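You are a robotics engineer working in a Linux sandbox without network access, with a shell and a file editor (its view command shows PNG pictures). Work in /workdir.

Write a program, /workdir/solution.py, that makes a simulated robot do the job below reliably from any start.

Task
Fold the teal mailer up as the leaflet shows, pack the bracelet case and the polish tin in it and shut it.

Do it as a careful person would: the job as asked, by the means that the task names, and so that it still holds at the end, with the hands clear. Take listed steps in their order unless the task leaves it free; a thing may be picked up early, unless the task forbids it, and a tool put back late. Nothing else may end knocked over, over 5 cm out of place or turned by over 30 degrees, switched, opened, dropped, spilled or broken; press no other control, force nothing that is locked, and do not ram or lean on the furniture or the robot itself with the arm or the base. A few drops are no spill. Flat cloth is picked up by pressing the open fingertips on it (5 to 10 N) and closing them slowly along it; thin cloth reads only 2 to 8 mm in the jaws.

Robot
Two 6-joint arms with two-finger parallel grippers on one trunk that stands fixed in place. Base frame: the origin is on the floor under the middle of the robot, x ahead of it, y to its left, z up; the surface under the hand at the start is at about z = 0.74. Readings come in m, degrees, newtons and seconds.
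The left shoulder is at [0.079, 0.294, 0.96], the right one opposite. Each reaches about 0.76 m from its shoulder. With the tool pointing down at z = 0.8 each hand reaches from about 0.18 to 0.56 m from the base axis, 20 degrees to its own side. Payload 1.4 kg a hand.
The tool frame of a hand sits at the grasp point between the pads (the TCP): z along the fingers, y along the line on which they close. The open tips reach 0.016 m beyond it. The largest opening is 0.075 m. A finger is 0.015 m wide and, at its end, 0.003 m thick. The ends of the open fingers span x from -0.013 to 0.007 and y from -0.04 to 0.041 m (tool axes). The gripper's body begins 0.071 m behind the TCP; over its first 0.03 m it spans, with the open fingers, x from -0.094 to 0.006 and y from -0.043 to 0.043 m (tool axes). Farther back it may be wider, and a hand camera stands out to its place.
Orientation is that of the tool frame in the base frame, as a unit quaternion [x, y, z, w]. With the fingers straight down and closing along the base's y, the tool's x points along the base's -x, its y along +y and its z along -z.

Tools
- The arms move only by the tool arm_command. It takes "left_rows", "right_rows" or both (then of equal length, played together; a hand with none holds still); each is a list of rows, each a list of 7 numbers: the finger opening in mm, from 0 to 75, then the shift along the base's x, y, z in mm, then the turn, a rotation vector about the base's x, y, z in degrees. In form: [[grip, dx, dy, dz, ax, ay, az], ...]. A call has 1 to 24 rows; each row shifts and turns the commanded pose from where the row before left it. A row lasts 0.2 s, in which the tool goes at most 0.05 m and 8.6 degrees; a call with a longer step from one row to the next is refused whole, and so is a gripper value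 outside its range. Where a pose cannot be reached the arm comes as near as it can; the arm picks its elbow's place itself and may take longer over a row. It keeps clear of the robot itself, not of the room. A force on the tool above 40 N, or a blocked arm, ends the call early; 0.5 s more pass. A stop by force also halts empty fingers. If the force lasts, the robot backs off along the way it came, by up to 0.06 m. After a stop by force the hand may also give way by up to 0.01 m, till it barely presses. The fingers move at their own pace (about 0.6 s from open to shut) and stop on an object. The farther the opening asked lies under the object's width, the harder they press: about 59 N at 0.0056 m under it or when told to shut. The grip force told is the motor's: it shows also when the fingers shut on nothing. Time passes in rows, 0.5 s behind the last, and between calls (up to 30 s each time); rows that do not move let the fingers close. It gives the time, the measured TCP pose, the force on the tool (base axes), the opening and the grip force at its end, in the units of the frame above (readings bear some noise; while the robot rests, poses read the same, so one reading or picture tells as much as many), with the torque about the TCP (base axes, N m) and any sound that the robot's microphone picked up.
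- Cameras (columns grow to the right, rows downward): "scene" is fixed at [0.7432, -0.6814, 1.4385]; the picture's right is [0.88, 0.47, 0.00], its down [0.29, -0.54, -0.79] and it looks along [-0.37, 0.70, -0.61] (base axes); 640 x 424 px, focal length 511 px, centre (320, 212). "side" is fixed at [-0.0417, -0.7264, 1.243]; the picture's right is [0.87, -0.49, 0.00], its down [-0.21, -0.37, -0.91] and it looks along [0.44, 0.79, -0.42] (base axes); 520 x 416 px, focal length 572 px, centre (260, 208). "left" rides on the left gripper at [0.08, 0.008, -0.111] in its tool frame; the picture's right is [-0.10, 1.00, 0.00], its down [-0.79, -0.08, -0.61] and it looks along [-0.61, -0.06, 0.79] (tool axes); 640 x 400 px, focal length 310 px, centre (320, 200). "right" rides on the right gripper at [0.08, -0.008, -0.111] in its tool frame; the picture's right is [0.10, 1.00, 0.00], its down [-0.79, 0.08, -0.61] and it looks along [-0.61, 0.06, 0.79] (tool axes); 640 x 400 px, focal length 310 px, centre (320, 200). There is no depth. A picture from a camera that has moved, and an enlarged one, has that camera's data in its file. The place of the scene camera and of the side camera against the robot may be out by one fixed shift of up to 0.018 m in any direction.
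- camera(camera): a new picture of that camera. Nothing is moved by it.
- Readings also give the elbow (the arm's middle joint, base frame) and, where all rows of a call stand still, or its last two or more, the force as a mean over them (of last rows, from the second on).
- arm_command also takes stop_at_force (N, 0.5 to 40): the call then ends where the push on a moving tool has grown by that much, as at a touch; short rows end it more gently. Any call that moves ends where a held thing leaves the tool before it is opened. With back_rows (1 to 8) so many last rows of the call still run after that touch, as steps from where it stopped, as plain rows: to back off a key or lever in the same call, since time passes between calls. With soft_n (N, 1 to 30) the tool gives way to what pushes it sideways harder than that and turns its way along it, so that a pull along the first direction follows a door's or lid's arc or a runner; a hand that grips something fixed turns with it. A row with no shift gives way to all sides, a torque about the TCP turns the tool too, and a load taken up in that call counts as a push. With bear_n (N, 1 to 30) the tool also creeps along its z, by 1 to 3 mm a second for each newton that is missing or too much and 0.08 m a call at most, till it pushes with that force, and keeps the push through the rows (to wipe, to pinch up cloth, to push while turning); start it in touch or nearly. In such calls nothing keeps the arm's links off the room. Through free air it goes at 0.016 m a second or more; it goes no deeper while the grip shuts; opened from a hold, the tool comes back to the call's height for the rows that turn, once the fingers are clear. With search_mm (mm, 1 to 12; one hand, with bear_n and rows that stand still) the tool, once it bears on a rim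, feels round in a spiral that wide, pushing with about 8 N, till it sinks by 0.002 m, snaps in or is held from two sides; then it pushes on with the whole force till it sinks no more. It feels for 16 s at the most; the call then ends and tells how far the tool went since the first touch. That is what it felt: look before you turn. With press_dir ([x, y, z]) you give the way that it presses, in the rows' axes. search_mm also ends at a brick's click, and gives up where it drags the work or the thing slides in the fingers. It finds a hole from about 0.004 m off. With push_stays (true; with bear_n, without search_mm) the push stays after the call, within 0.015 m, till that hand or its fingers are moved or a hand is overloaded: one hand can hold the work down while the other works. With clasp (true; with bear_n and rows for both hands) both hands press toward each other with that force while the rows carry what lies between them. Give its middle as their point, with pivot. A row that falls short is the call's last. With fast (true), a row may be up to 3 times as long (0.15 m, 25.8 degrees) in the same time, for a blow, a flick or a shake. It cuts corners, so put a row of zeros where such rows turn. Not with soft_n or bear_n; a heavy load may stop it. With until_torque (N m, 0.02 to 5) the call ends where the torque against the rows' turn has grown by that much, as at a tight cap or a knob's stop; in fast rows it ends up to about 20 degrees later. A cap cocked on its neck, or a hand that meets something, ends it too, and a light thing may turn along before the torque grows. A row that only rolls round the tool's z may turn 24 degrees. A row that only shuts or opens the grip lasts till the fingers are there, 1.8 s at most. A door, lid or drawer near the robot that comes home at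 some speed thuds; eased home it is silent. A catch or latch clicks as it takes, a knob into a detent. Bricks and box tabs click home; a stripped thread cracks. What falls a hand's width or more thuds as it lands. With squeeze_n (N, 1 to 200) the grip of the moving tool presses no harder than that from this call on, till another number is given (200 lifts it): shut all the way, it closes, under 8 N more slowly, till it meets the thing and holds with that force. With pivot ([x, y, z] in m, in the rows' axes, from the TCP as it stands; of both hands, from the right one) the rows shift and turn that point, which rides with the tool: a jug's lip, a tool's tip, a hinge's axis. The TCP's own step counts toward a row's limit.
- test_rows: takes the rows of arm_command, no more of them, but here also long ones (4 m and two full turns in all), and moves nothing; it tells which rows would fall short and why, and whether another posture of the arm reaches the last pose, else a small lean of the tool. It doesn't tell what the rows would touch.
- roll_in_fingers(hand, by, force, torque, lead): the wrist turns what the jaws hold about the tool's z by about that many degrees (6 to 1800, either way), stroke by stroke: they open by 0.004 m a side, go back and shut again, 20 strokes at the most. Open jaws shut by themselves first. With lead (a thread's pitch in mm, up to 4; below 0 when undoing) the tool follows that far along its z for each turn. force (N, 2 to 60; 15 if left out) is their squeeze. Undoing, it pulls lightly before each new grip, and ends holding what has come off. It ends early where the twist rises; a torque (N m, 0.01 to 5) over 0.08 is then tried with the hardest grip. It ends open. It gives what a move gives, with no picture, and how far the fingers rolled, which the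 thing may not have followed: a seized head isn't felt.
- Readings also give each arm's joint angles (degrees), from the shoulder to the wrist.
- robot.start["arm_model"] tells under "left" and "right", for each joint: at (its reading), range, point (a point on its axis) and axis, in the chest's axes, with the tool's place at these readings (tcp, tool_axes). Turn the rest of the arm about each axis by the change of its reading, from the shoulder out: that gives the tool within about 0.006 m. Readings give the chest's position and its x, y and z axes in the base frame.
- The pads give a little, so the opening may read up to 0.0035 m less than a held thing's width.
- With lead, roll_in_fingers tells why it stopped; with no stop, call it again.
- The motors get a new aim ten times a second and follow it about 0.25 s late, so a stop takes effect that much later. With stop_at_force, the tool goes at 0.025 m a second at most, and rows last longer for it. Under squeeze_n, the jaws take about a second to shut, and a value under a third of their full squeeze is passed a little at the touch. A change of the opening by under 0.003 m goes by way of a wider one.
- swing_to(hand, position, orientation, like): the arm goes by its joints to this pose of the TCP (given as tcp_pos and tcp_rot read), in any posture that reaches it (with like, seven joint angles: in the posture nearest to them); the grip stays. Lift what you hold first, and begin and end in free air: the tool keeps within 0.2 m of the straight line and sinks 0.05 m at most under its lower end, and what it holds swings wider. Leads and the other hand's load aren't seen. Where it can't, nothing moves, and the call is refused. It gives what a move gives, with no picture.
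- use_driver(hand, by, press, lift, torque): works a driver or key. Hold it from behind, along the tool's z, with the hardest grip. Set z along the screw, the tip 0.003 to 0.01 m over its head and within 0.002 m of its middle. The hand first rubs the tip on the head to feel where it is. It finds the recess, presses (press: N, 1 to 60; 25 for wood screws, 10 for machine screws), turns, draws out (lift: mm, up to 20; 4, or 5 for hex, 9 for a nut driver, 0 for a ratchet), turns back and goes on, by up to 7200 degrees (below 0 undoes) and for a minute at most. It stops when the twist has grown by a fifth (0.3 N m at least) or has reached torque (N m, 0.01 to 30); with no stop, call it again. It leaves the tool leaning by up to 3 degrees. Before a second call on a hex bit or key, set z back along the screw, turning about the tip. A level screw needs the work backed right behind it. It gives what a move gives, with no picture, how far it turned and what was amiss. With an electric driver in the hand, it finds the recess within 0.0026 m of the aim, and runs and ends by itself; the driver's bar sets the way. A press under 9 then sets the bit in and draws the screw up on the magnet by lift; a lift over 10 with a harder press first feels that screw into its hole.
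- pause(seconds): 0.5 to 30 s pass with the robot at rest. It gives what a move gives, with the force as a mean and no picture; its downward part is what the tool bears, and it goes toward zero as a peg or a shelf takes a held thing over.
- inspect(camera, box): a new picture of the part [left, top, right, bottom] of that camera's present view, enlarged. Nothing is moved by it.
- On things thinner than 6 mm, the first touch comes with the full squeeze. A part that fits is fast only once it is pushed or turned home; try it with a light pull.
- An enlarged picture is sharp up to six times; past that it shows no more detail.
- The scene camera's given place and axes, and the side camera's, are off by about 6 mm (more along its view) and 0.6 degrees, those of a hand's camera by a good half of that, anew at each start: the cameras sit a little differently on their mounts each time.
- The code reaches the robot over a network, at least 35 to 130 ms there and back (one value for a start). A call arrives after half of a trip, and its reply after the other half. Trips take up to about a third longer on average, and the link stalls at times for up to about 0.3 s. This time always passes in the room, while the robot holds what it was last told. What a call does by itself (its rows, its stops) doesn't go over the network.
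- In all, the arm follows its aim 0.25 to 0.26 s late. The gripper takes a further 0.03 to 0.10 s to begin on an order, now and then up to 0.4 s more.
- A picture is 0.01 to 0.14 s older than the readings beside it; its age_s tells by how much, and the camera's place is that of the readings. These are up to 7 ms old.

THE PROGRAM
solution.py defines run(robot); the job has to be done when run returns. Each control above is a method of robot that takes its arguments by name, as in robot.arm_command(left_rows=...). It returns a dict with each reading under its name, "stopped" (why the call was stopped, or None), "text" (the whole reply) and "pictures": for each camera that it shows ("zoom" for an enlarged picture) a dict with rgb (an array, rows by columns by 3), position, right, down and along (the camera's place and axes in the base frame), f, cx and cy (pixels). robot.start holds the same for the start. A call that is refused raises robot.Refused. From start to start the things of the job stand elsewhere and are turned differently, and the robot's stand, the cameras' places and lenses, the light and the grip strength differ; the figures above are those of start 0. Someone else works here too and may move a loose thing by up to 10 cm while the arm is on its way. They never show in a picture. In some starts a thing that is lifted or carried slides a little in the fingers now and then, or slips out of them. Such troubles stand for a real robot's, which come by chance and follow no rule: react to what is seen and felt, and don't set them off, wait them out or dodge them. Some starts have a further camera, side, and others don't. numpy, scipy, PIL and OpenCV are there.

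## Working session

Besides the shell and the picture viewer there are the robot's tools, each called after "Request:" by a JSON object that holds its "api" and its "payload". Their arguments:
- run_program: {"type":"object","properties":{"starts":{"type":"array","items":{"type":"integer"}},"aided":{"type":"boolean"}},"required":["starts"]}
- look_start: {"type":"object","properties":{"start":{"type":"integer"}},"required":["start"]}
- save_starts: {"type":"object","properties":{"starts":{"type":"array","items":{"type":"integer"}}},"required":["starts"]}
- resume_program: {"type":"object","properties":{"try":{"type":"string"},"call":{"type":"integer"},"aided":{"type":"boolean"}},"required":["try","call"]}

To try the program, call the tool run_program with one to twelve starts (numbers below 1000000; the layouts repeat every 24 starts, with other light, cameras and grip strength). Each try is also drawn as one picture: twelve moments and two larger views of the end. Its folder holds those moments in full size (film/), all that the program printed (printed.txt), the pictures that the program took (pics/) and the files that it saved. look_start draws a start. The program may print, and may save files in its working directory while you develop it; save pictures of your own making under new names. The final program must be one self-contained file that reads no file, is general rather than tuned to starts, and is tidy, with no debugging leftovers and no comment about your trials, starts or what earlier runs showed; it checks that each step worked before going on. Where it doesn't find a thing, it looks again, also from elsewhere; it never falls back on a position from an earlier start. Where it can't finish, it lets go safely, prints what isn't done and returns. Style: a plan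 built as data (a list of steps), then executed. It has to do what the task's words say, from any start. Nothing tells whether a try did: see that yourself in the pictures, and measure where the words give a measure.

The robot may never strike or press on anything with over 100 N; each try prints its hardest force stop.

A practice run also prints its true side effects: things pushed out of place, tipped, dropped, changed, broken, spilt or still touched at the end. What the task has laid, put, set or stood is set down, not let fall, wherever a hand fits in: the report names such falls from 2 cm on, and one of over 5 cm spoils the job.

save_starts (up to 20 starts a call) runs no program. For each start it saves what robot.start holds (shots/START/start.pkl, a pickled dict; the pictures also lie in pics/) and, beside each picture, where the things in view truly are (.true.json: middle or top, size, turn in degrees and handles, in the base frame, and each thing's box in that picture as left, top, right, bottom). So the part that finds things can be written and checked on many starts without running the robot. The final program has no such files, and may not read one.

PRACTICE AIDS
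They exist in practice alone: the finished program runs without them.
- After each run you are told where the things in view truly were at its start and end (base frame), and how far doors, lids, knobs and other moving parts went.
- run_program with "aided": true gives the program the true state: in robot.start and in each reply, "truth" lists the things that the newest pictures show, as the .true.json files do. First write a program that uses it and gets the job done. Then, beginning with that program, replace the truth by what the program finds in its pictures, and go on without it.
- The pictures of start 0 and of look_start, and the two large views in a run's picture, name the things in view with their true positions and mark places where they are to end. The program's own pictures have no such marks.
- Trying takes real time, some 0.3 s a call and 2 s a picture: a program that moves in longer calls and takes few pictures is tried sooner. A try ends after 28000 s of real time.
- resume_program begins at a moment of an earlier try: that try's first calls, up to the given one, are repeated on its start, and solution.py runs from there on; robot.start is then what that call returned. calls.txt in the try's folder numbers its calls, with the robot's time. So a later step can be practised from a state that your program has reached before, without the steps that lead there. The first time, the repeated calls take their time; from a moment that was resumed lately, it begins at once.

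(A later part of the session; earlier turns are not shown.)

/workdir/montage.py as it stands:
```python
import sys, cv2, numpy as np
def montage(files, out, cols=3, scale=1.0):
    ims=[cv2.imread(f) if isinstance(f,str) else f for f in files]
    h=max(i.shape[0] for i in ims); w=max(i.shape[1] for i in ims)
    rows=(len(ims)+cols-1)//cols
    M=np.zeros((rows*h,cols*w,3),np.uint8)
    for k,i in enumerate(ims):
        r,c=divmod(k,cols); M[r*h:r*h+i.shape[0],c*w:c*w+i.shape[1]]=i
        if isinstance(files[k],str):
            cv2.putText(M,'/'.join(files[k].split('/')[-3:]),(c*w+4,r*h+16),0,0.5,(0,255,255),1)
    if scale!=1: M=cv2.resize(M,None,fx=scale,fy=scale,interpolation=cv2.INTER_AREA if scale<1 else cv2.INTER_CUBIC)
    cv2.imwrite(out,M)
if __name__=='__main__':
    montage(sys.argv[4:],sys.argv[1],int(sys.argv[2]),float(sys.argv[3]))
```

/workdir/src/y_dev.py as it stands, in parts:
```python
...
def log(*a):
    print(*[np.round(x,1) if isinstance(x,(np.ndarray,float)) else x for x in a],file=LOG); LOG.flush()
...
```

Request:
{"api": "run_program", "payload": {"starts": [2,3,15,18,19,21], "aided": true}}

```text
start 2: the program ran to its end; ended at 565 s after 468 calls; force stops 0; side effects: none; picture: runs/071_start2/film.png
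truly, at the start (base frame, m): teal mailer middle [0.498, 0.006, 0.741], turned 172.0 degrees; bracelet case middle [0.462, 0.305, 0.748], turned 80.0 degrees; teal mailer inside top [0.497, 0.005, 0.742], turned 172.0 degrees; polish tin middle [0.323, -0.316, 0.748], turned -149.0 degrees; teal mailer right back ear middle [0.372, -0.069, 0.741], turned to 0.0 degrees (shut 90.0, open 0.0); teal mailer right lid wing middle [0.369, -0.164, 0.741], turned to 0.0 degrees (shut 90.0, open 0.0); teal mailer right side middle [0.384, 0.022, 0.741], turned to -0.0 degrees (shut 90.0, open 0.0); teal mailer back wall middle [0.484, -0.086, 0.741], turned to -0.0 degrees (shut 90.0, open 0.0); teal mailer lid middle [0.472, -0.175, 0.741], turned to -0.0 degrees (shut 90.0, open 0.0); teal mailer lid flap middle [0.46, -0.259, 0.741], turned to -0.0 degrees (shut 90.0, open 0.0); teal mailer right front ear middle [0.397, 0.113, 0.741], turned to -0.0 degrees (shut 90.0, open 0.0); teal mailer left lid wing middle [0.574, -0.193, 0.741], turned to 0.0 degrees (shut 90.0, open 0.0); teal mailer front wall middle [0.511, 0.098, 0.741], turned to -0.0 degrees (shut 90.0, open 0.0); teal mailer left back ear middle [0.598, -0.101, 0.741], turned to 0.0 degrees (shut 90.0, open 0.0); teal mailer wall top middle [0.515, 0.129, 0.741], turned to -0.0 degrees (shut 90.0, open 0.0); teal mailer left side middle [0.611, -0.01, 0.741], turned to -0.0 degrees (shut 90.0, open 0.0)
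truly, at the end (base frame, m): teal mailer middle [0.387, -0.204, 0.741], turned 178.0 degrees; bracelet case middle [0.368, 0.357, 0.748], turned 0.0 degrees; teal mailer inside top [0.387, -0.205, 0.742], turned 178.0 degrees; polish tin middle [0.373, 0.438, 0.748], turned -98.0 degrees; teal mailer right back ear middle [0.316, -0.263, 0.778], turned to 91.1 degrees (shut 90.0, open 0.0); teal mailer back wall middle [0.384, -0.297, 0.741], turned to -0.0 degrees (shut 90.0, open 0.0); teal mailer lid middle [0.38, -0.386, 0.741], turned to 0.0 degrees (shut 90.0, open 0.0); teal mailer left back ear middle [0.454, -0.269, 0.778], turned to 89.5 degrees (shut 90.0, open 0.0); teal mailer right lid wing middle [0.276, -0.386, 0.741], turned to 0.3 degrees (shut 90.0, open 0.0); teal mailer right side middle [0.291, -0.2, 0.768], turned to 68.9 degrees (shut 90.0, open 0.0); teal mailer lid flap middle [0.377, -0.471, 0.741], turned to 0.4 degrees (shut 90.0, open 0.0); teal mailer left lid wing middle [0.484, -0.394, 0.745], turned to 11.5 degrees (shut 90.0, open 0.0); teal mailer right front ear middle [0.321, -0.14, 0.778], turned to 92.2 degrees (shut 90.0, open 0.0); teal mailer left side middle [0.484, -0.207, 0.768], turned to 67.8 degrees (shut 90.0, open 0.0); teal mailer left front ear middle [0.459, -0.144, 0.778], turned to 89.4 degrees (shut 90.0, open 0.0); teal mailer front wall middle [0.391, -0.113, 0.752], turned to 22.9 degrees (shut 90.0, open 0.0)
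truly, parts that move: teal mailer right back ear turns from 90 (shut) to 0 (open) degrees: 0 at the start, -9.7 to 155.8 on the way, 91.1 at the end; teal mailer right lid wing turns from 90 (shut) to 0 (open) degrees: 0 at the start, 0 to 0.3 on the way, 0.3 at the end; teal mailer right side turns from 90 (shut) to 0 (open) degrees: -0 at the start, -0.1 to 145.4 on the way, 68.9 at the end; teal mailer back wall turns from 90 (shut) to 0 (open) degrees: -0 at the start, -2.1 to 4.9 on the way, -0 at the end; teal mailer lid turns from 90 (shut) to 0 (open) degrees: -0 at the start, -0.2 to 7.9 on the way, 0 at the end; teal mailer lid flap turns from 90 (shut) to 0 (open) degrees: -0 at the start, -0 to 0.4 on the way, 0.4 at the end; teal mailer right front ear turns from 90 (shut) to 0 (open) degrees: -0 at the start, -9.4 to 157.1 on the way, 92.2 at the end; teal mailer left lid wing turns from 90 (shut) to 0 (open) degrees: 0 at the start, 0 to 25.8 on the way, 11.5 at the end
FAILED 12 click the tabs home the fingers do not hold the double wall

start 3: the program ran to its end; ended at 536 s after 424 calls; force stops 0; side effects: none; picture: runs/071_start3/film.png
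truly, at the start (base frame, m): teal mailer middle [0.488, -0.144, 0.741], turned 168.0 degrees; bracelet case middle [0.516, 0.311, 0.748], turned -57.0 degrees; teal mailer inside top [0.488, -0.145, 0.742], turned 168.0 degrees; polish tin middle [0.368, -0.356, 0.75], turned -71.0 degrees; teal mailer right back ear middle [0.357, -0.21, 0.741], turned to 0.0 degrees (shut 90.0, open 0.0); teal mailer right lid wing middle [0.348, -0.304, 0.741], turned to 0.0 degrees (shut 90.0, open 0.0); teal mailer right side middle [0.376, -0.12, 0.741], turned to 0.0 degrees (shut 90.0, open 0.0); teal mailer lid middle [0.45, -0.322, 0.741], turned to -0.0 degrees (shut 90.0, open 0.0); teal mailer back wall middle [0.469, -0.235, 0.741], turned to -0.0 degrees (shut 90.0, open 0.0); teal mailer lid flap middle [0.433, -0.406, 0.741], turned to 0.0 degrees (shut 90.0, open 0.0); teal mailer right front ear middle [0.395, -0.03, 0.741], turned to 0.0 degrees (shut 90.0, open 0.0); teal mailer left lid wing middle [0.551, -0.347, 0.741], turned to 0.0 degrees (shut 90.0, open 0.0); teal mailer left back ear middle [0.581, -0.257, 0.741], turned to -0.0 degrees (shut 90.0, open 0.0); teal mailer front wall middle [0.507, -0.052, 0.741], turned to -0.0 degrees (shut 90.0, open 0.0); teal mailer left side middle [0.6, -0.167, 0.741], turned to -0.0 degrees (shut 90.0, open 0.0); teal mailer wall top middle [0.514, -0.022, 0.741], turned to -0.0 degrees (shut 90.0, open 0.0)
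truly, at the end (base frame, m): teal mailer middle [0.408, -0.123, 0.741], turned 167.0 degrees; bracelet case middle [0.388, 0.352, 0.748], turned 0.0 degrees; teal mailer inside top [0.408, -0.124, 0.742], turned 167.0 degrees; polish tin middle [0.361, 0.432, 0.748], turned -17.0 degrees; teal mailer lid middle [0.368, -0.301, 0.741], turned to 0.0 degrees (shut 90.0, open 0.0); teal mailer lid flap middle [0.35, -0.385, 0.741], turned to 0.4 degrees (shut 90.0, open 0.0); teal mailer right lid wing middle [0.266, -0.282, 0.741], turned to 0.5 degrees (shut 90.0, open 0.0); teal mailer left lid wing middle [0.469, -0.327, 0.741], turned to 1.2 degrees (shut 90.0, open 0.0); teal mailer right back ear middle [0.328, -0.168, 0.778], turned to 92.5 degrees (shut 90.0, open 0.0); teal mailer back wall middle [0.388, -0.214, 0.741], turned to -0.0 degrees (shut 90.0, open 0.0); teal mailer left back ear middle [0.464, -0.198, 0.779], turned to 93.0 degrees (shut 90.0, open 0.0); teal mailer right side middle [0.314, -0.102, 0.768], turned to 68.7 degrees (shut 90.0, open 0.0); teal mailer left side middle [0.503, -0.144, 0.767], turned to 66.3 degrees (shut 90.0, open 0.0); teal mailer right front ear middle [0.354, -0.047, 0.778], turned to 89.6 degrees (shut 90.0, open 0.0); teal mailer left front ear middle [0.49, -0.078, 0.779], turned to 90.8 degrees (shut 90.0, open 0.0); teal mailer front wall middle [0.425, -0.046, 0.766], turned to 60.5 degrees (shut 90.0, open 0.0)
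truly, parts that move: teal mailer right back ear turns from 90 (shut) to 0 (open) degrees: 0 at the start, -9.7 to 158.5 on the way, 92.5 at the end; teal mailer right lid wing turns from 90 (shut) to 0 (open) degrees: 0 at the start, 0 to 0.6 on the way, 0.5 at the end; teal mailer right side turns from 90 (shut) to 0 (open) degrees: 0 at the start, -0.3 to 145.5 on the way, 68.7 at the end; teal mailer lid turns from 90 (shut) to 0 (open) degrees: -0 at the start, -0.2 to 5.2 on the way, 0 at the end; teal mailer back wall turns from 90 (shut) to 0 (open) degrees: -0 at the start, -2 to 12.2 on the way, -0 at the end; teal mailer lid flap turns from 90 (shut) to 0 (open) degrees: 0 at the start, 0 to 0.6 on the way, 0.4 at the end; teal mailer right front ear turns from 90 (shut) to 0 (open) degrees: 0 at the start, -9.5 to 154 on the way, 89.6 at the end; teal mailer left lid wing turns from 90 (shut) to 0 (open) degrees: 0 at the start, 0 to 7.1 on the way, 1.2 at the end
FAILED 12 click the tabs home the fingers do not hold the double wall

start 15: the program ran to its end; ended at 554 s after 425 calls; force stops 0; side effects: none; picture: runs/071_start15/film.png
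truly, at the start (base frame, m): teal mailer middle [0.464, -0.172, 0.741], turned 0.0 degrees; bracelet case middle [0.431, 0.302, 0.748], turned -16.0 degrees; teal mailer inside top [0.464, -0.171, 0.742], turned 0.0 degrees; polish tin middle [0.495, -0.39, 0.748], turned -136.0 degrees; copper face plate middle [0.5, -0.7, 0.747], turned -90.0 degrees; straight brass ray middle [0.392, -0.847, 0.745], turned 86.0 degrees; wavy copper ray middle [0.441, -0.852, 0.745], turned 89.0 degrees; teal mailer inner wall middle [0.463, -0.327, 0.741], turned to -0.0 degrees (shut 90.0, open 0.0); teal mailer left front ear middle [0.349, -0.263, 0.741], turned to -0.0 degrees (shut 90.0, open 0.0); teal mailer wall top middle [0.463, -0.296, 0.741], turned to -0.0 degrees (shut 90.0, open 0.0); straight brass ray middle [0.495, -0.847, 0.745], turned 88.0 degrees; teal mailer front wall middle [0.463, -0.265, 0.741], turned to -0.0 degrees (shut 90.0, open 0.0); teal mailer lid flap middle [0.466, 0.096, 0.741], turned to -0.0 degrees (shut 90.0, open 0.0); straight brass ray middle [0.547, -0.847, 0.745], turned 87.0 degrees
truly, at the end (base frame, m): teal mailer middle [0.408, 0.164, 0.741], turned 0.0 degrees; bracelet case middle [0.386, -0.452, 0.748], turned 0.0 degrees; polish tin middle [0.495, -0.39, 0.748], turned -136.0 degrees; teal mailer left lid wing middle [0.305, 0.35, 0.741], turned to 0.3 degrees (shut 90.0, open 0.0); teal mailer left back ear middle [0.34, 0.225, 0.778], turned to 91.7 degrees (shut 90.0, open 0.0); teal mailer lid middle [0.409, 0.347, 0.741], turned to -0.0 degrees (shut 90.0, open 0.0); teal mailer back wall middle [0.408, 0.257, 0.741], turned to 0.0 degrees (shut 90.0, open 0.0); teal mailer lid flap middle [0.409, 0.432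, 0.741], turned to 0.2 degrees (shut 90.0, open 0.0); teal mailer right back ear middle [0.478, 0.226, 0.778], turned to 89.3 degrees (shut 90.0, open 0.0); teal mailer left side middle [0.313, 0.164, 0.768], turned to 70.1 degrees (shut 90.0, open 0.0); teal mailer right lid wing middle [0.512, 0.35, 0.741], turned to 1.1 degrees (shut 90.0, open 0.0); teal mailer left front ear middle [0.34, 0.101, 0.778], turned to 88.9 degrees (shut 90.0, open 0.0); teal mailer right side middle [0.505, 0.164, 0.767], turned to 67.3 degrees (shut 90.0, open 0.0); teal mailer inner wall middle [0.408, 0.069, 0.826], turned to 1.2 degrees (shut 90.0, open 0.0); teal mailer wall top middle [0.408, 0.079, 0.797], turned to 1.3 degrees (shut 90.0, open 0.0); teal mailer front wall middle [0.408, 0.089, 0.768], turned to 69.7 degrees (shut 90.0, open 0.0)
truly, parts that move: teal mailer inner wall turns from 90 (shut) to 0 (open) degrees: -0 at the start, -6.4 to 11.1 on the way, 1.2 at the end; teal mailer left front ear turns from 90 (shut) to 0 (open) degrees: -0 at the start, -11.2 to 154.1 on the way, 88.9 at the end; teal mailer wall top turns from 90 (shut) to 0 (open) degrees: -0 at the start, -7 to 17.5 on the way, 1.3 at the end; teal mailer front wall turns from 90 (shut) to 0 (open) degrees: -0 at the start, -0.1 to 125 on the way, 69.7 at the end; teal mailer lid flap turns from 90 (shut) to 0 (open) degrees: -0 at the start, -0 to 0.3 on the way, 0.2 at the end; teal mailer left lid wing turns from 90 (shut) to 0 (open) degrees: 0 at the start, 0 to 0.4 on the way, 0.3 at the end; teal mailer lid turns from 90 (shut) to 0 (open) degrees: -0 at the start, -0.6 to 6.2 on the way, -0 at the end; teal mailer left back ear turns from 90 (shut) to 0 (open) degrees: 0 at the start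, -11.4 to 156.5 on the way, 91.7 at the end
FAILED 12 click the tabs home the fingers do not hold the double wall

start 18: the program ran to its end; ended at 586 s after 412 calls; force stops 0; side effects: none; picture: runs/071_start18/film.png
truly, at the start (base frame, m): teal mailer middle [0.34, 0.12, 0.741], turned 167.0 degrees; bracelet case middle [0.352, 0.353, 0.748], turned 166.0 degrees; teal mailer inside top [0.339, 0.119, 0.742], turned 167.0 degrees; polish tin middle [0.365, -0.271, 0.748], turned -178.0 degrees; teal mailer lid middle [0.299, -0.058, 0.741], turned to -0.0 degrees (shut 90.0, open 0.0); teal mailer front wall middle [0.36, 0.211, 0.741], turned to -0.0 degrees (shut 90.0, open 0.0); teal mailer wall top middle [0.367, 0.241, 0.741], turned to -0.0 degrees (shut 90.0, open 0.0); teal mailer right lid wing middle [0.197, -0.038, 0.741], turned to 0.0 degrees (shut 90.0, open 0.0); teal mailer inner wall middle [0.374, 0.271, 0.741], turned to -0.0 degrees (shut 90.0, open 0.0); teal mailer right front ear middle [0.248, 0.235, 0.741], turned to -0.0 degrees (shut 90.0, open 0.0); teal mailer lid flap middle [0.28, -0.141, 0.741], turned to -0.0 degrees (shut 90.0, open 0.0); teal mailer back wall middle [0.319, 0.03, 0.741], turned to -0.0 degrees (shut 90.0, open 0.0); teal mailer right back ear middle [0.208, 0.056, 0.741], turned to 0.0 degrees (shut 90.0, open 0.0); teal mailer right side middle [0.228, 0.146, 0.741], turned to -0.0 degrees (shut 90.0, open 0.0); teal mailer left lid wing middle [0.4, -0.084, 0.741], turned to 0.0 degrees (shut 90.0, open 0.0); teal mailer left front ear middle [0.471, 0.184, 0.741], turned to -0.0 degrees (shut 90.0, open 0.0)
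truly, at the end (base frame, m): teal mailer middle [0.404, 0.12, 0.741], turned -180.0 degrees; bracelet case middle [0.352, 0.353, 0.748], turned 166.0 degrees; teal mailer inside top [0.404, 0.118, 0.742], turned -180.0 degrees; polish tin middle [0.382, 0.432, 0.748], turned -136.0 degrees; teal mailer right lid wing middle [0.327, -0.057, 0.795], turned to 103.6 degrees (shut 90.0, open 0.0); teal mailer lid middle [0.405, -0.058, 0.774], turned to -0.3 degrees (shut 90.0, open 0.0); teal mailer left lid wing middle [0.509, -0.061, 0.775], turned to 1.3 degrees (shut 90.0, open 0.0); teal mailer lid flap middle [0.406, -0.14, 0.798], turned to 0.3 degrees (shut 90.0, open 0.0); teal mailer left back ear middle [0.461, 0.059, 0.77], turned to 91.5 degrees (shut 90.0, open 0.0); teal mailer back wall middle [0.404, 0.028, 0.749], turned to 16.3 degrees (shut 90.0, open 0.0); teal mailer right back ear middle [0.347, 0.058, 0.769], turned to 91.4 degrees (shut 90.0, open 0.0); teal mailer left side middle [0.49, 0.12, 0.77], turned to 89.1 degrees (shut 90.0, open 0.0); teal mailer right side middle [0.317, 0.119, 0.77], turned to 89.6 degrees (shut 90.0, open 0.0); teal mailer wall top middle [0.403, 0.182, 0.798], turned to 88.5 degrees (shut 90.0, open 0.0); teal mailer inner wall middle [0.403, 0.179, 0.77], turned to 90.7 degrees (shut 90.0, open 0.0); teal mailer left front ear middle [0.46, 0.182, 0.77], turned to 89.6 degrees (shut 90.0, open 0.0)
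truly, parts that move: teal mailer lid turns from 90 (shut) to 0 (open) degrees: -0 at the start, -0.8 to 6.1 on the way, -0.3 at the end; teal mailer front wall turns from 90 (shut) to 0 (open) degrees: -0 at the start, -0.2 to 93 on the way, 89.5 at the end; teal mailer wall top turns from 90 (shut) to 0 (open) degrees: -0 at the start, -0 to 102.5 on the way, 88.5 at the end; teal mailer right lid wing turns from 90 (shut) to 0 (open) degrees: 0 at the start, -1.1 to 172 on the way, 103.6 at the end; teal mailer inner wall turns from 90 (shut) to 0 (open) degrees: -0 at the start, -0 to 106.8 on the way, 90.7 at the end; teal mailer right front ear turns from 90 (shut) to 0 (open) degrees: -0 at the start, -11.5 to 153.2 on the way, 89.6 at the end; teal mailer lid flap turns from 90 (shut) to 0 (open) degrees: -0 at the start, -0 to 0.3 on the way, 0.3 at the end; teal mailer back wall turns from 90 (shut) to 0 (open) degrees: -0 at the start, -2 to 47.4 on the way, 16.3 at the end
FAILED 14 fold the near wing it did not take

start 19: the program ran to its end; ended at 610 s after 433 calls; force stops 1, the hardest at 43 N; side effects: none; picture: runs/071_start19/film.png
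truly, at the start (base frame, m): teal mailer middle [0.336, -0.018, 0.741], turned 28.0 degrees; bracelet case middle [0.529, 0.441, 0.748], turned -48.0 degrees; teal mailer inside top [0.336, -0.017, 0.742], turned 28.0 degrees; polish tin middle [0.295, -0.328, 0.748], turned 140.0 degrees; teal mailer right lid wing middle [0.342, 0.195, 0.741], turned to 0.0 degrees (shut 90.0, open 0.0); teal mailer front wall middle [0.38, -0.1, 0.741], turned to -0.0 degrees (shut 90.0, open 0.0); teal mailer left front ear middle [0.278, -0.152, 0.741], turned to -0.0 degrees (shut 90.0, open 0.0); teal mailer wall top middle [0.394, -0.128, 0.741], turned to -0.0 degrees (shut 90.0, open 0.0); teal mailer left side middle [0.235, -0.071, 0.741], turned to -0.0 degrees (shut 90.0, open 0.0); teal mailer right back ear middle [0.395, 0.116, 0.741], turned to 0.0 degrees (shut 90.0, open 0.0); teal mailer lid middle [0.252, 0.144, 0.741], turned to -0.0 degrees (shut 90.0, open 0.0); teal mailer inner wall middle [0.408, -0.155, 0.741], turned to -0.0 degrees (shut 90.0, open 0.0); teal mailer back wall middle [0.293, 0.065, 0.741], turned to -0.0 degrees (shut 90.0, open 0.0); teal mailer lid flap middle [0.212, 0.219, 0.741], turned to 0.0 degrees (shut 90.0, open 0.0); teal mailer left back ear middle [0.193, 0.01, 0.741], turned to 0.0 degrees (shut 90.0, open 0.0); teal mailer right front ear middle [0.48, -0.046, 0.741], turned to -0.0 degrees (shut 90.0, open 0.0)
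truly, at the end (base frame, m): teal mailer middle [0.39, -0.121, 0.741], turned 1.0 degrees; bracelet case middle [0.427, -0.369, 0.748], turned 0.0 degrees; teal mailer inside top [0.39, -0.12, 0.742], turned 1.0 degrees; polish tin middle [0.295, -0.328, 0.748], turned 140.0 degrees; teal mailer wall top middle [0.391, -0.184, 0.798], turned to 88.6 degrees (shut 90.0, open 0.0); teal mailer left front ear middle [0.334, -0.184, 0.77], turned to 89.6 degrees (shut 90.0, open 0.0); teal mailer front wall middle [0.391, -0.186, 0.77], turned to 89.5 degrees (shut 90.0, open 0.0); teal mailer inner wall middle [0.391, -0.181, 0.77], turned to 90.6 degrees (shut 90.0, open 0.0); teal mailer right front ear middle [0.448, -0.183, 0.77], turned to 89.6 degrees (shut 90.0, open 0.0); teal mailer lid flap middle [0.387, 0.14, 0.795], turned to 0.4 degrees (shut 90.0, open 0.0); teal mailer left side middle [0.304, -0.122, 0.77], turned to 89.3 degrees (shut 90.0, open 0.0); teal mailer right side middle [0.476, -0.12, 0.77], turned to 89.2 degrees (shut 90.0, open 0.0); teal mailer left back ear middle [0.332, -0.06, 0.77], turned to 90.7 degrees (shut 90.0, open 0.0); teal mailer right back ear middle [0.446, -0.056, 0.77], turned to 86.7 degrees (shut 90.0, open 0.0); teal mailer left lid wing middle [0.284, 0.059, 0.774], turned to 0.4 degrees (shut 90.0, open 0.0); copper face plate middle [0.4, -0.6, 0.747], turned -90.0 degrees
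truly, parts that move: teal mailer right lid wing turns from 90 (shut) to 0 (open) degrees: 0 at the start, 0 to 25.4 on the way, 11.4 at the end; teal mailer front wall turns from 90 (shut) to 0 (open) degrees: -0 at the start, -0.1 to 91.1 on the way, 89.5 at the end; teal mailer left front ear turns from 90 (shut) to 0 (open) degrees: -0 at the start, -13.2 to 149.3 on the way, 89.6 at the end; teal mailer wall top turns from 90 (shut) to 0 (open) degrees: -0 at the start, -0 to 99.4 on the way, 88.6 at the end; teal mailer left side turns from 90 (shut) to 0 (open) degrees: -0 at the start, -0 to 147.3 on the way, 89.3 at the end; teal mailer right back ear turns from 90 (shut) to 0 (open) degrees: 0 at the start, -3.6 to 149 on the way, 86.7 at the end; teal mailer lid turns from 90 (shut) to 0 (open) degrees: -0 at the start, -1.5 to 8.7 on the way, -1.5 at the end; teal mailer inner wall turns from 90 (shut) to 0 (open) degrees: -0 at the start, -0.1 to 103.7 on the way, 90.6 at the end
FAILED 14 fold the near wing stopped in row 4 (right hand): the force on the tool passed its limit at 43 N (the readings are from after the stop); the commanded pose is now the measured one

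start 21: the program ran to its end; ended at 542 s after 449 calls; force stops 0; side effects: none; picture: runs/071_start21/film.png
truly, at the start (base frame, m): teal mailer middle [0.383, -0.03, 0.741], turned -144.0 degrees; bracelet case middle [0.354, 0.333, 0.748], turned -7.0 degrees; teal mailer inside top [0.384, -0.031, 0.742], turned -144.0 degrees; polish tin middle [0.476, -0.294, 0.75], turned 5.0 degrees; teal mailer inner wall middle [0.293, 0.095, 0.741], turned to -0.0 degrees (shut 90.0, open 0.0); teal mailer wall top middle [0.311, 0.071, 0.741], turned to -0.0 degrees (shut 90.0, open 0.0); teal mailer front wall middle [0.329, 0.045, 0.741], turned to -0.0 degrees (shut 90.0, open 0.0); teal mailer left front ear middle [0.423, 0.111, 0.741], turned to -0.0 degrees (shut 90.0, open 0.0); teal mailer right front ear middle [0.237, -0.022, 0.741], turned to -0.0 degrees (shut 90.0, open 0.0); teal mailer left side middle [0.476, 0.036, 0.741], turned to -0.0 degrees (shut 90.0, open 0.0); teal mailer right side middle [0.29, -0.097, 0.741], turned to 0.0 degrees (shut 90.0, open 0.0); teal mailer back wall middle [0.437, -0.106, 0.741], turned to 0.0 degrees (shut 90.0, open 0.0); copper face plate middle [0.4, -0.65, 0.747], turned -90.0 degrees; teal mailer left back ear middle [0.529, -0.038, 0.741], turned to -0.0 degrees (shut 90.0, open 0.0); teal mailer right back ear middle [0.343, -0.171, 0.741], turned to 0.0 degrees (shut 90.0, open 0.0); teal mailer right lid wing middle [0.407, -0.242, 0.741], turned to 0.0 degrees (shut 90.0, open 0.0)
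truly, at the end (base frame, m): teal mailer middle [0.395, -0.059, 0.741], turned -179.0 degrees; bracelet case middle [0.354, 0.333, 0.748], turned -7.0 degrees; teal mailer inside top [0.395, -0.06, 0.742], turned -179.0 degrees; polish tin middle [0.391, 0.417, 0.748], turned 48.0 degrees; teal mailer lid flap middle [0.398, -0.327, 0.741], turned to 0.2 degrees (shut 90.0, open 0.0); teal mailer right lid wing middle [0.293, -0.246, 0.741], turned to 0.3 degrees (shut 90.0, open 0.0); teal mailer lid middle [0.397, -0.242, 0.741], turned to -0.0 degrees (shut 90.0, open 0.0); teal mailer left lid wing middle [0.5, -0.244, 0.745], turned to 11.4 degrees (shut 90.0, open 0.0); teal mailer right back ear middle [0.327, -0.121, 0.778], turned to 91.4 degrees (shut 90.0, open 0.0); teal mailer back wall middle [0.396, -0.152, 0.741], turned to 0.0 degrees (shut 90.0, open 0.0); teal mailer left back ear middle [0.465, -0.119, 0.778], turned to 93.1 degrees (shut 90.0, open 0.0); teal mailer inner wall middle [0.394, 0.044, 0.822], turned to 1.4 degrees (shut 90.0, open 0.0); teal mailer right side middle [0.299, -0.06, 0.768], turned to 69.3 degrees (shut 90.0, open 0.0); teal mailer wall top middle [0.394, 0.032, 0.794], turned to 3.4 degrees (shut 90.0, open 0.0); teal mailer left side middle [0.492, -0.058, 0.767], turned to 67.2 degrees (shut 90.0, open 0.0); teal mailer front wall middle [0.394, 0.019, 0.767], turned to 63.2 degrees (shut 90.0, open 0.0)
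truly, parts that move: teal mailer inner wall turns from 90 (shut) to 0 (open) degrees: -0 at the start, -1.4 to 11 on the way, 1.4 at the end; teal mailer wall top turns from 90 (shut) to 0 (open) degrees: -0 at the start, -0.5 to 14.2 on the way, 3.4 at the end; teal mailer front wall turns from 90 (shut) to 0 (open) degrees: -0 at the start, -0 to 115.4 on the way, 63.2 at the end; teal mailer left front ear turns from 90 (shut) to 0 (open) degrees: -0 at the start, -3.6 to 152.6 on the way, 89.8 at the end; teal mailer right front ear turns from 90 (shut) to 0 (open) degrees: -0 at the start, -11.4 to 146.5 on the way, 86.1 at the end; teal mailer left side turns from 90 (shut) to 0 (open) degrees: -0 at the start, -0 to 140.9 on the way, 67.2 at the end; teal mailer right side turns from 90 (shut) to 0 (open) degrees: 0 at the start, 0 to 146.5 on the way, 69.3 at the end; teal mailer back wall turns from 90 (shut) to 0 (open) degrees: 0 at the start, -2.2 to 5.1 on the way, 0 at the end
FAILED 12 click the tabs home the fingers do not hold the double wall
```

```bash
cd /workdir; cat > st.sh <<'E'
#!/bin/bash
# st.sh START FIRSTSTEP LASTSTEP [maxlines] [pattern]: log of steps of last run (R=run)
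cd /workdir; n=${R:-$(ls -d runs/*|tail -1|cut -c6-8)}
for s in ${1//,/ }; do echo "== $s"; awk -v f=$2 -v t=$3 '/^## /{k=$2} k>=f&&k<=t' runs/${n}_start$s/log.txt | grep -E "${5:-.}" | sed 's/ B\[.*//; s/  */ /g; s/ hand out of reach, approached as far as the arm can: row [0-9]* (row [0-9]*: / OOR /; s/\. / /g; s/\.\]/]/g' | cut -c1-150 | head -${4:-40}; done
E
chmod +x st.sh; ./st.sh 2,3,15,21 10 12 24; ./st.sh 18,19 11 14 70
```

```text
== 2
## 10 lift the front wall t=343
248 left 0.77 fbe=90/90~0
256 >> hoisted ns=91 fw=42 wt=2 bw=-2 tilt 44 F [ 2 -1 1] tip [ 88 -48 59] w 1.4
260 left 0.68 bw=-0/-0~0 ns=86/85~0
 scan fw 25.0 true 20.3 margin 1.2
261 scene 0.88
 scan fw 57.5 true 20.3 margin 4.1
262 side 0.83
 scan fw 22.5 true 20.3 margin 43.5
saved 262 t 367.5
## 11 roll the front wall over the ears t=368
268 left 0.92 fw=20/21~0 fw=12/-0~0
274 >> c76_12_34 iw=6 wt=6 fw=72 F [ 0 -1 1] tip [ 4 -92 90] w 0.2
277 >> c88_20_38 fw=90 ffe=91 F [-1 -1 -1] tip [ 2 -85 79] w 55.8
279 >> c86_55_42 wt=12 iw=10 fw=98 nfe=122 ffe=120 ns=77 F [ 2 -2 1] tip [ 2 -66 74] w 55.5
281 >> c84_85_44 wt=7 iw=5 fw=112 nfe=141 ffe=139 fs=69 ns=70 F [ 3 -5 6] tip [ 2 -55 65] w 60.4
283 >> c62_50_42 iw=3 wt=3 fw=82 nfe=93 fs=67 ffe=90 ns=68 F [ 0 0 -1] tip [ 4 -105 74] w 55.6
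285 >> c80_72_36 wt=5 iw=5 fw=104 nfe=126 ffe=124 F [ 1 -1 2] tip [ 1 -68 65] w 51.6
287 >> c84_92_24 wt=2 fw=110 iw=1 ffe=135 nfe=137 F [-2 -0 2] tip [ -2 -67 45] w 36.9
289 >> c85_108_22 F [ 2 -2 2] tip [ -3 -72 31] w 31.9
293 >> c86_122_38 fw=72 nfe=93 ffe=89 F [ 0 -1 1] tip [ -0 -58 25] w 41.5
295 >> c87_142_45 F [-1 -0 1] tip [ 1 -56 14] w 36.5
saved 295 t 411.0
## 12 click the tabs home t=411
== 3
## 10 lift the front wall t=374
275 left 0.80 wt=0/-4~2 fbe=94/94~0
283 >> hoisted ns=89 fw=41 wt=2 bw=-2 tilt 45 F [-2 -0 0] tip [ 84 -46 59] w 1.1
287 left 0.77 wt=1/-4~2 bw=-0/0~0 ns=86/87~0
 scan fw 20.0 true 19.3 margin 4.8
288 scene 0.98 wt=1/-4~2
 scan fw 20.0 true 19.3 margin 14.2
saved 288 t 399.7
## 11 roll the front wall over the ears t=400
294 left 0.96 fw=19/21~0 wt=1/-4~2
300 >> c76_12_34 iw=6 wt=6 fw=73 F [ 5 -2 -0] tip [ -1 -88 92] w 0.1
303 >> c88_20_38 fw=90 F [-2 -1 -1] tip [ -3 -85 80] w 55.6
305 >> c86_55_42 wt=12 iw=10 fw=99 ffe=121 nfe=124 ns=75 F [-1 -2 0] tip [ -4 -63 75] w 55.7
307 >> c84_85_44 wt=10 iw=7 fw=108 ffe=135 nfe=136 fs=70 ns=70 F [ 4 -4 6] tip [ -4 -55 68] w 60.7
309 >> c62_50_42 iw=3 wt=4 fw=83 ffe=92 nfe=91 fs=67 ns=68 F [ 1 -0 -1] tip [ -4 -102 78] w 55.8
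311 >> c80_72_36 wt=6 iw=5 fw=104 ffe=125 nfe=127 F [ 3 -1 2] tip [ -7 -66 66] w 51.9
313 >> c84_92_24 wt=2 fw=110 iw=1 ffe=136 nfe=136 F [-0 -1 2] tip [ -8 -67 44] w 36.5
315 >> c85_108_22 fw=109 ffe=131 nfe=132 F [ 2 -2 1] tip [ -9 -75 27] w 32.2
319 >> c86_122_38 fw=71 ffe=92 nfe=91 ns=68 F [ 1 -1 1] tip [ -6 -56 24] w 42.2
321 >> c87_142_45 fw=70 F [ 2 -1 0] tip [ -5 -52 15] w 37.2
saved 321 t 444.1
## 12 click the tabs home t=444
324 >> pinched fw=60 F [-2 1 0] tip [ -2 -66 13] w 0.2
!! trouble the fingers do not hold the double wall
== 15
## 10 lift the front wall t=316
210 right 0.82 fbe=90/90~0
217 >> hoisted ns=91 fw=39 wt=3 bw=-2 iw=2 tilt 44 F [-2 2 0] tip [ 86 -46 57] w 1.2
221 right 0.67 wt=1/-0~0 bw=-0/-0~0 ns=88/86~0 nfe=86/87~0
 scan fw 20.0 true 18.7 margin 0.6
222 scene 0.63
 scan fw 17.5 true 18.7 margin 6.4
223 side 0.94
 scan fw 20.0 true 18.7 margin 20.9
saved 223 t 341.6
## 11 roll the front wall over the ears t=342
229 right 0.88 fw=18/21~1
235 >> c76_12_34 iw=6 wt=6 fw=74 nfe=88 F [ 1 -1 0] tip [ 3 -89 88] w 0.1
238 >> c88_20_38 fw=90 nfe=90 ffe=91 F [ 2 -2 -0] tip [ 2 -86 77] w 56.2
240 >> c86_55_42 wt=17 iw=11 fw=98 nfe=122 ffe=120 ns=77 F [ 4 -3 1] tip [ 1 -65 71] w 56.2
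242 >> c84_85_44 wt=13 iw=5 fw=111 nfe=140 ffe=139 fs=70 ns=70 F [-1 -5 8] tip [ 0 -54 63] w 60.1
244 >> c62_50_42 iw=2 wt=7 fw=82 nfe=87 ffe=89 fs=67 F [4 1 1] tip [ -1 -103 73] w 59.4
246 >> c80_72_36 wt=11 iw=5 fw=104 ffe=125 nfe=129 F [ 1 -1 2] tip [ -2 -66 63] w 52.2
248 >> c84_92_24 wt=7 fw=114 iw=0 ffe=141 nfe=142 fs=67 ns=68 F [-3 -1 3] tip [ -3 -62 47] w 37.9
250 >> c85_108_22 fw=116 wt=3 iw=-1 nfe=140 fs=62 ns=63 F [ 2 -1 4] tip [ -6 -68 32] w 31.8
254 >> c86_122_38 fw=76 wt=5 iw=1 ffe=89 nfe=87 fs=67 ns=70 F [ 3 -1 1] tip [ -2 -56 22] w 41.8
256 >> c87_142_45 F [ 2 -2 -0] tip [ -2 -53 13] w 37.0
saved 256 t 388.9
## 12 click the tabs home t=389
== 21
## 10 lift the front wall t=385
278 left 0.76 wt=0/-4~2 fbe=94/94~0
286 >> hoisted ns=90 fw=40 wt=3 bw=-2 tilt 44 F [0 1 0] tip [ 87 -47 57] w 1.2
290 left 0.71 wt=1/-4~2 bw=-0/1~0 ns=87/86~0
 scan fw 30.0 true 19.1 margin 0.3
291 scene 0.00 wt=1/-4~2
292 side 0.91 wt=1/-4~2
 scan fw 20.0 true 19.1 margin 57.4
saved 292 t 409.2
## 11 roll the front wall over the ears t=409
298 left 0.90 fw=19/20~0 wt=1/-4~2 fw=12/-1~0
304 >> c76_12_34 iw=5 wt=6 fw=74 F [-5 1 -1] tip [ 2 -89 90] w 0.0
307 >> c88_20_38 fw=90 nfe=90 ffe=92 F [ 5 -4 1] tip [ 2 -84 80] w 56.3
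309 >> c86_55_42 wt=14 iw=11 fw=100 nfe=125 ffe=126 ns=75 F [ 1 -2 2] tip [ 1 -61 74] w 56.4
311 >> c84_85_44 wt=7 iw=2 fw=112 nfe=140 ffe=140 fs=68 ns=69 F [ 3 -8 9] tip [ 0 -54 67] w 60.5
313 >> c62_50_42 wt=5 fw=84 nfe=87 ffe=90 F [-3 1 -1] tip [ -0 -101 75] w 56.4
315 >> c80_72_36 wt=8 iw=5 fw=105 ffe=127 nfe=129 F [ 1 -2 2] tip [ -1 -65 64] w 51.5
317 >> c84_92_24 wt=4 fw=113 iw=1 ffe=139 nfe=140 ns=68 F [ 1 -2 4] tip [ -2 -62 49] w 37.6
319 >> c85_108_22 fw=115 wt=1 iw=-1 fs=64 ns=64 F [ 2 -2 3] tip [ -6 -68 34] w 32.4
323 >> c86_122_38 wt=3 fw=73 iw=1 nfe=86 ffe=90 ns=69 fs=67 F [ 1 -0 0] tip [ -2 -55 24] w 41.3
325 >> c87_142_45 F [ 1 -1 0] tip [ -3 -53 14] w 36.3
saved 325 t 454.4
## 12 click the tabs home t=454
328 >> pinched fw=64 F [-2 1 -1] tip [ 2 -66 11] w 0.0
== 18
## 11 roll the front wall over the ears t=381
271 left 0.90 fw=20/21~1
277 >> c76_12_34 iw=6 wt=6 fw=76 F [-3 -1 -1] tip [ -3 -87 91] w 0.0
280 >> c88_20_38 wt=8 fw=90 ffe=92 F [-3 -2 -0] tip [ -2 -85 76] w 56.1
282 >> c86_55_42 wt=29 iw=13 ffe=100 nfe=115 F [-1 -3 1] tip [ -3 -68 71] w 56.1
284 >> c84_85_44 wt=64 fw=93 ffe=113 nfe=113 fs=83 ns=83 F [ 1 -2 4] tip [ -3 -54 54] w 60.3
286 >> c62_50_42 iw=3 wt=37 fw=72 ffe=91 nfe=90 F [-1 1 -0] tip [ -2 -101 76] w 56.3
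288 >> c80_72_36 wt=48 iw=7 fw=90 ffe=95 nfe=95 F [-1 -1 1] tip [ -4 -63 65] w 52.6
290 >> c84_92_24 wt=70 iw=15 ffe=100 nfe=98 fs=86 ns=86 F [ 5 -1 6] tip [ -5 -56 54] w 37.1
292 >> c85_108_22 wt=101 iw=28 ffe=91 nfe=91 fs=91 ns=90 F [-0 -0 2] tip [ -6 -59 36] w 32.1
296 >> c86_122_38 iw=26 F [1 0 2] tip [ -7 -51 29] w 41.7
298 >> c87_142_45 iw=41 F [ 1 -1 3] tip [ -7 -50 19] w 36.9
saved 298 t 426.1
## 12 click the tabs home t=426
301 >> pinched iw=107 wt=74 fs=89 F [-2 1 -0] tip [ -1 -66 10] w 5.1
304 >> rubbed iw=97 wt=83 F [ 5 -3 21] tip [ -5 -67 4] w 6.3
 [310] heard: click, click
311 >> top wt=88 iw=91 F [ 1 -1 14] tip [ -5 -65 61] w 0.0
313 scene 0.91
314 side 0.91
315 left 0.89
 shapes [271]
saved 315 t 444.1
## 13 lift the back wall t=444
317 left 0.75
325 >> hoisted bw=47 lid=2 tilt 50 F [-1 -0 2] tip [85 38 76] w 1.4
332 left 0.78 lid=-0/-0~0
 scan bw 17.5 true 17.2 margin 80.8
saved 332 t 472.9
## 14 fold the near wing t=473
337 right 0.87 bw=17/17~0
 [338] right OOR the arm would meet the robot's body; short by 0.024 m and 0.0 degrees)
 [339] right OOR the arm would meet the robot's body; short by 0.03 m and 1.0 degrees)
 [340] right OOR the arm would meet the robot's body; short by 0.031 m and 1.0 degrees)
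 [341] right OOR the arm would meet the robot's body; short by 0.03 m and 1.0 degrees)
 [342] right OOR the arm would meet the robot's body; short by 0.007 m and 0.0 degrees)
 [343] right OOR the arm would meet the robot's body; short by 0.013 m and 0.0 degrees)
 [344] right OOR the arm would meet the robot's body; short by 0.014 m and 0.0 degrees)
 [345] right OOR the arm would meet the robot's body; short by 0.014 m and 0.0 degrees)
347 >> under bw=15 F [5 0 3] tip [122 207 4] w 0.0
 trim [-7.9 -1 7.8] [-1.8 4 1.4]
360 >> peak nw=172 tilt 15 F [ 3 -1 4] tip [ 49 201 8] w 0.0
364 right 0.79
 scan nw 50.0 true 102.1 margin 10.5
 trim [-16.2 -2.8 1.3] [-9.2 0.8 -2 ]
376 >> peak tilt 15 F [13 2 18] tip [ 55 204 9] w 0.0
380 right 0.83
 scan nw 52.5 true 103.5 margin 13.7
 trim [-16.4 -3.6 -1.2] [-8.5 0.9 -3.9]
392 >> peak tilt 16 F [15 1 21] tip [ 54 204 9] w 0.0
396 right 0.85
 scan nw 55.0 true 103.6 margin 12.6
 trim [-19.4 -4 -1.4] [-9 0.4 -3.4]
408 >> peak tilt 16 F [17 1 22] tip [ 54 205 8] w 0.0
412 right 0.84
 scan nw 52.5 true 103.6 margin 13.9
!! FAILED 14 fold the near wing it did not take
== 19
## 11 roll the front wall over the ears t=430
300 right 0.95 fw=18/19~0 fw=11/-0~0
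306 >> c76_12_34 iw=6 wt=6 fw=75 ns=88 F [-0 -1 -1] tip [ 1 -85 91] w 0.0
309 >> c88_20_38 fw=90 nfe=90 ffe=92 F [-0 -1 -1] tip [ 0 -82 79] w 55.9
311 >> c86_55_42 wt=33 iw=13 nfe=106 ffe=99 F [ 6 -4 2] tip [ 0 -63 71] w 55.9
313 >> c84_85_44 wt=66 ffe=108 fs=84 F [ 2 -2 4] tip [ -1 -52 54] w 61.0
315 >> c62_50_42 iw=4 wt=40 fw=70 ffe=90 nfe=88 F [-2 0 0] tip [ -2 -97 77] w 55.8
317 >> c80_72_36 wt=54 iw=7 fw=88 ffe=91 F [ 1 -1 2] tip [ -2 -59 66] w 51.8
319 >> c84_92_24 wt=90 iw=12 fs=89 ns=89 F [-4 0 1] tip [ -3 -56 48] w 37.2
321 >> c85_108_22 wt=99 iw=28 F [ 2 -1 4] tip [ -5 -57 37] w 32.9
325 >> c86_122_38 F [ 1 -1 3] tip [ -5 -49 30] w 41.6
327 >> c87_142_45 iw=45 F [ 5 -2 4] tip [ -5 -48 20] w 36.7
saved 327 t 474.4
## 12 click the tabs home t=474
330 >> pinched iw=104 wt=77 F [ 1 1 -1] tip [ -0 -64 11] w 5.5
333 >> rubbed iw=96 wt=84 F [ 5 -3 22] tip [ -1 -62 5] w 6.2
 [339] heard: click, click
340 >> top wt=89 iw=91 F [ 2 -2 14] tip [ -0 -61 62] w 0.1
342 scene 0.87
343 side 0.78
344 right 0.93
 shapes [257.8]
saved 344 t 492.4
## 13 lift the back wall t=492
346 right 0.75
354 >> hoisted bw=50 tilt 49 F [-2 2 2] tip [85 39 78] w 1.0
361 right 0.85
 scan bw 17.5 true 18.1 margin 69.3
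saved 361 t 520.6
## 14 fold the near wing t=521
366 left 0.70 bw=18/17~0
 [367] left OOR the arm would meet the robot's body; short by 0.005 m and 0.0 degrees)
 [368] left OOR the arm would meet the robot's body; short by 0.031 m and 0.0 degrees)
 [369] left OOR the arm would meet the robot's body; short by 0.031 m and 0.0 degrees)
 [370] left OOR the arm would meet the robot's body; short by 0.031 m and 0.0 degrees)
!! trouble the left hand did not get to its place
378 scene 0.73
379 side 0.50
 shapes [123.5]
384 left 0.88
 [385] left OOR the arm would meet the robot's body; short by 0.003 m and 0.0 degrees)
 [386] left OOR the arm would meet the robot's body; short by 0.03 m and 0.0 degrees)
 [387] left OOR the arm would meet the robot's body; short by 0.029 m and 0.0 degrees)
 [388] left OOR the arm would meet the robot's body; short by 0.029 m and 0.0 degrees)
!! trouble the left hand did not get to its place
 [390] left OOR the arm would meet the robot's body; short by 0.009 m and 0.0 degrees)
 [391] left OOR the arm would meet the robot's body; short by 0.03 m and 0.0 degrees)
 [392] left OOR the arm would meet the robot's body; short by 0.03 m and 0.0 degrees)
 [393] left OOR the arm would meet the robot's body; short by 0.03 m and 0.0 degrees)
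399 scene 0.69
400 side 0.59
 shapes [128.5]
405 left 0.87
 [406] left OOR the arm would meet the robot's body; short by 0.004 m and 0.0 degrees)
 [407] left OOR the arm would meet the robot's body; short by 0.03 m and 0.0 degrees)
 [408] left OOR the arm would meet the robot's body; short by 0.03 m and 0.0 degrees)
 [409] left OOR the arm would meet the robot's body; short by 0.029 m and 0.0 degrees)
!! trouble the left hand did not get to its place
 [411] left OOR the arm would meet the robot's body; short by 0.01 m and 0.0 degrees)
 [412] left OOR the arm would meet the robot's body; short by 0.029 m and 0.0 degrees)
 [413] left OOR the arm would meet the robot's body; short by 0.03 m and 0.0 degrees)
 [414] left OOR the arm would meet the robot's body; short by 0.03 m and 0.0 degrees)
420 scene 0.65
421 side 0.60
 shapes [124.7]
 [424] stopped in row 4 (right hand): the force on the tool passed its limit at 43 N (the readings are from after the stop); the commanded pose is now
!! trouble stopped in row 4 (right hand): the force on the tool passed its limit at 43 N (the readings are from after the stop); the commanded pose is
432 scene 0.84
433 side 0.58 fbe=87/83~1
 shapes [141.5]
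```

```bash
cd /workdir
python3 montage.py pics/m.png 2 1.0 runs/071_start18/o364_right.png runs/071_start18/o314_side.png runs/071_start19/o378_scene.png runs/071_start19/o379_side.png; grep -A22 "def margin" src/b_robot.py; grep -n "EASY_RANGE" src/b_robot.py; cat dev/mock.py | head -40; grep -n "wing" src/c_card.py
```

```text
    def margin(self, *poses):
        """Degrees that the joints have to spare at the worst of these tool poses."""
        least, joints = np.inf, self.easy_joints
        for pose in poses:
            joints, reached = self.solve(pose, joints)
            if not reached:
                return -90.0
            least = min(least, (joints - self.EASY_RANGE[0]).min(), (self.EASY_RANGE[1] - joints).min())
        return least


class Link:
    """Calls to the robot; keeps the arms' readings and commanded poses."""

    def __init__(self, robot):
        self.robot = robot
        self.arms = {name: Arm(name, robot.start) for name in ('left', 'right')}
        self.text, self.clicks = '', 0

    def call(self, control, **arguments):
        reply = getattr(self.robot, control)(**arguments)
        if 'left_tcp_pos' in reply:
            self.text = reply['text']
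14:    EASY_RANGE = np.array([[-140, -80, 36, -83, 10, -113], [160, 110, 141, 83, 170, 113]])
64:            least = min(least, (joints - self.EASY_RANGE[0]).min(), (self.EASY_RANGE[1] - joints).min())
import pickle,glob,os,sys
for f in sorted(glob.glob('/workdir/src/[a-g]_*.py')): exec(open(f).read())
np.set_printoptions(precision=0,suppress=True,linewidth=200); log=lambda *a:0
START=pickle.load(open('/workdir/shots/0/start.pkl','rb'))
LO,HI=Arm.EASY_RANGE
class Mock:
    start=START
def mock(x,y,yaw=0,**ang):
    j=Job(Mock()); j.state.expect('place',[yaw,x,y],1); j.worst=(99,''); j.edge=x-90; j.trace=[]
    for k,v in ang.items(): j.state.expect(k.replace('_',' '),v,1)
    j.peek_thing=j.peek_scan=j.look=j.survey=j.peek=j.wait=j.settle=j.measure=j.sight=j.check_hold=lambda *a,**k:1
    j.slid=lambda *a:np.zeros(3)
    def follow(ways,**k):
        for arm,pts in ways.items():
            for pose,g in pts[::max(1,len(pts)//4)]+pts[-1:]:
                q,ok=arm.solve(pose,arm.joints); m=np.minimum(q-LO,HI-q); tip=apply(pose,TIP)
                w=(m.min(),'%s%d'%(arm.name[0],m.argmin()+1)) if ok else (-99,arm.name[0]+'X')
                if pose[0,3]<235 and abs(tip[1])<200: w=min(w,((pose[0,3]-235)/3,arm.name[0]+'b'))
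                j.trace.append((arm.name[0],apply(j.local(pose),TIP),j.local(pose)[:3,2]*100,round(g),round(w[0]),w[1]))
                j.worst=min(j.worst,w); arm.command=arm.pose=pose; arm.grip=g; arm.width=max(g,1.5)
                if ok: arm.joints=q
    j.link.follow=follow
    return j
def table(name,fn,xs=(370,390,410,430,450),ys=range(-120,161,40),**ang):
    print(name,'y=',list(ys))
    for x in xs:
        row=[]
        for y in ys:
            j=mock(x,y,**ang); fn(j); row.append('%4d%-3s'%(j.worst[0],j.worst[1] if j.worst[0]<4 else ''))
        print('  ',x,*row)
88:    wing = np.array([(82.3, 125.8), (93.5, 128.4), (102, 133.6), (110.7, 141.8), (118.4, 152.4), (126.8, 166.1),
94:        table[which + ' wing'] = ('lid', 82.3 * s * N, -s * V, wing * [s, 1])
```

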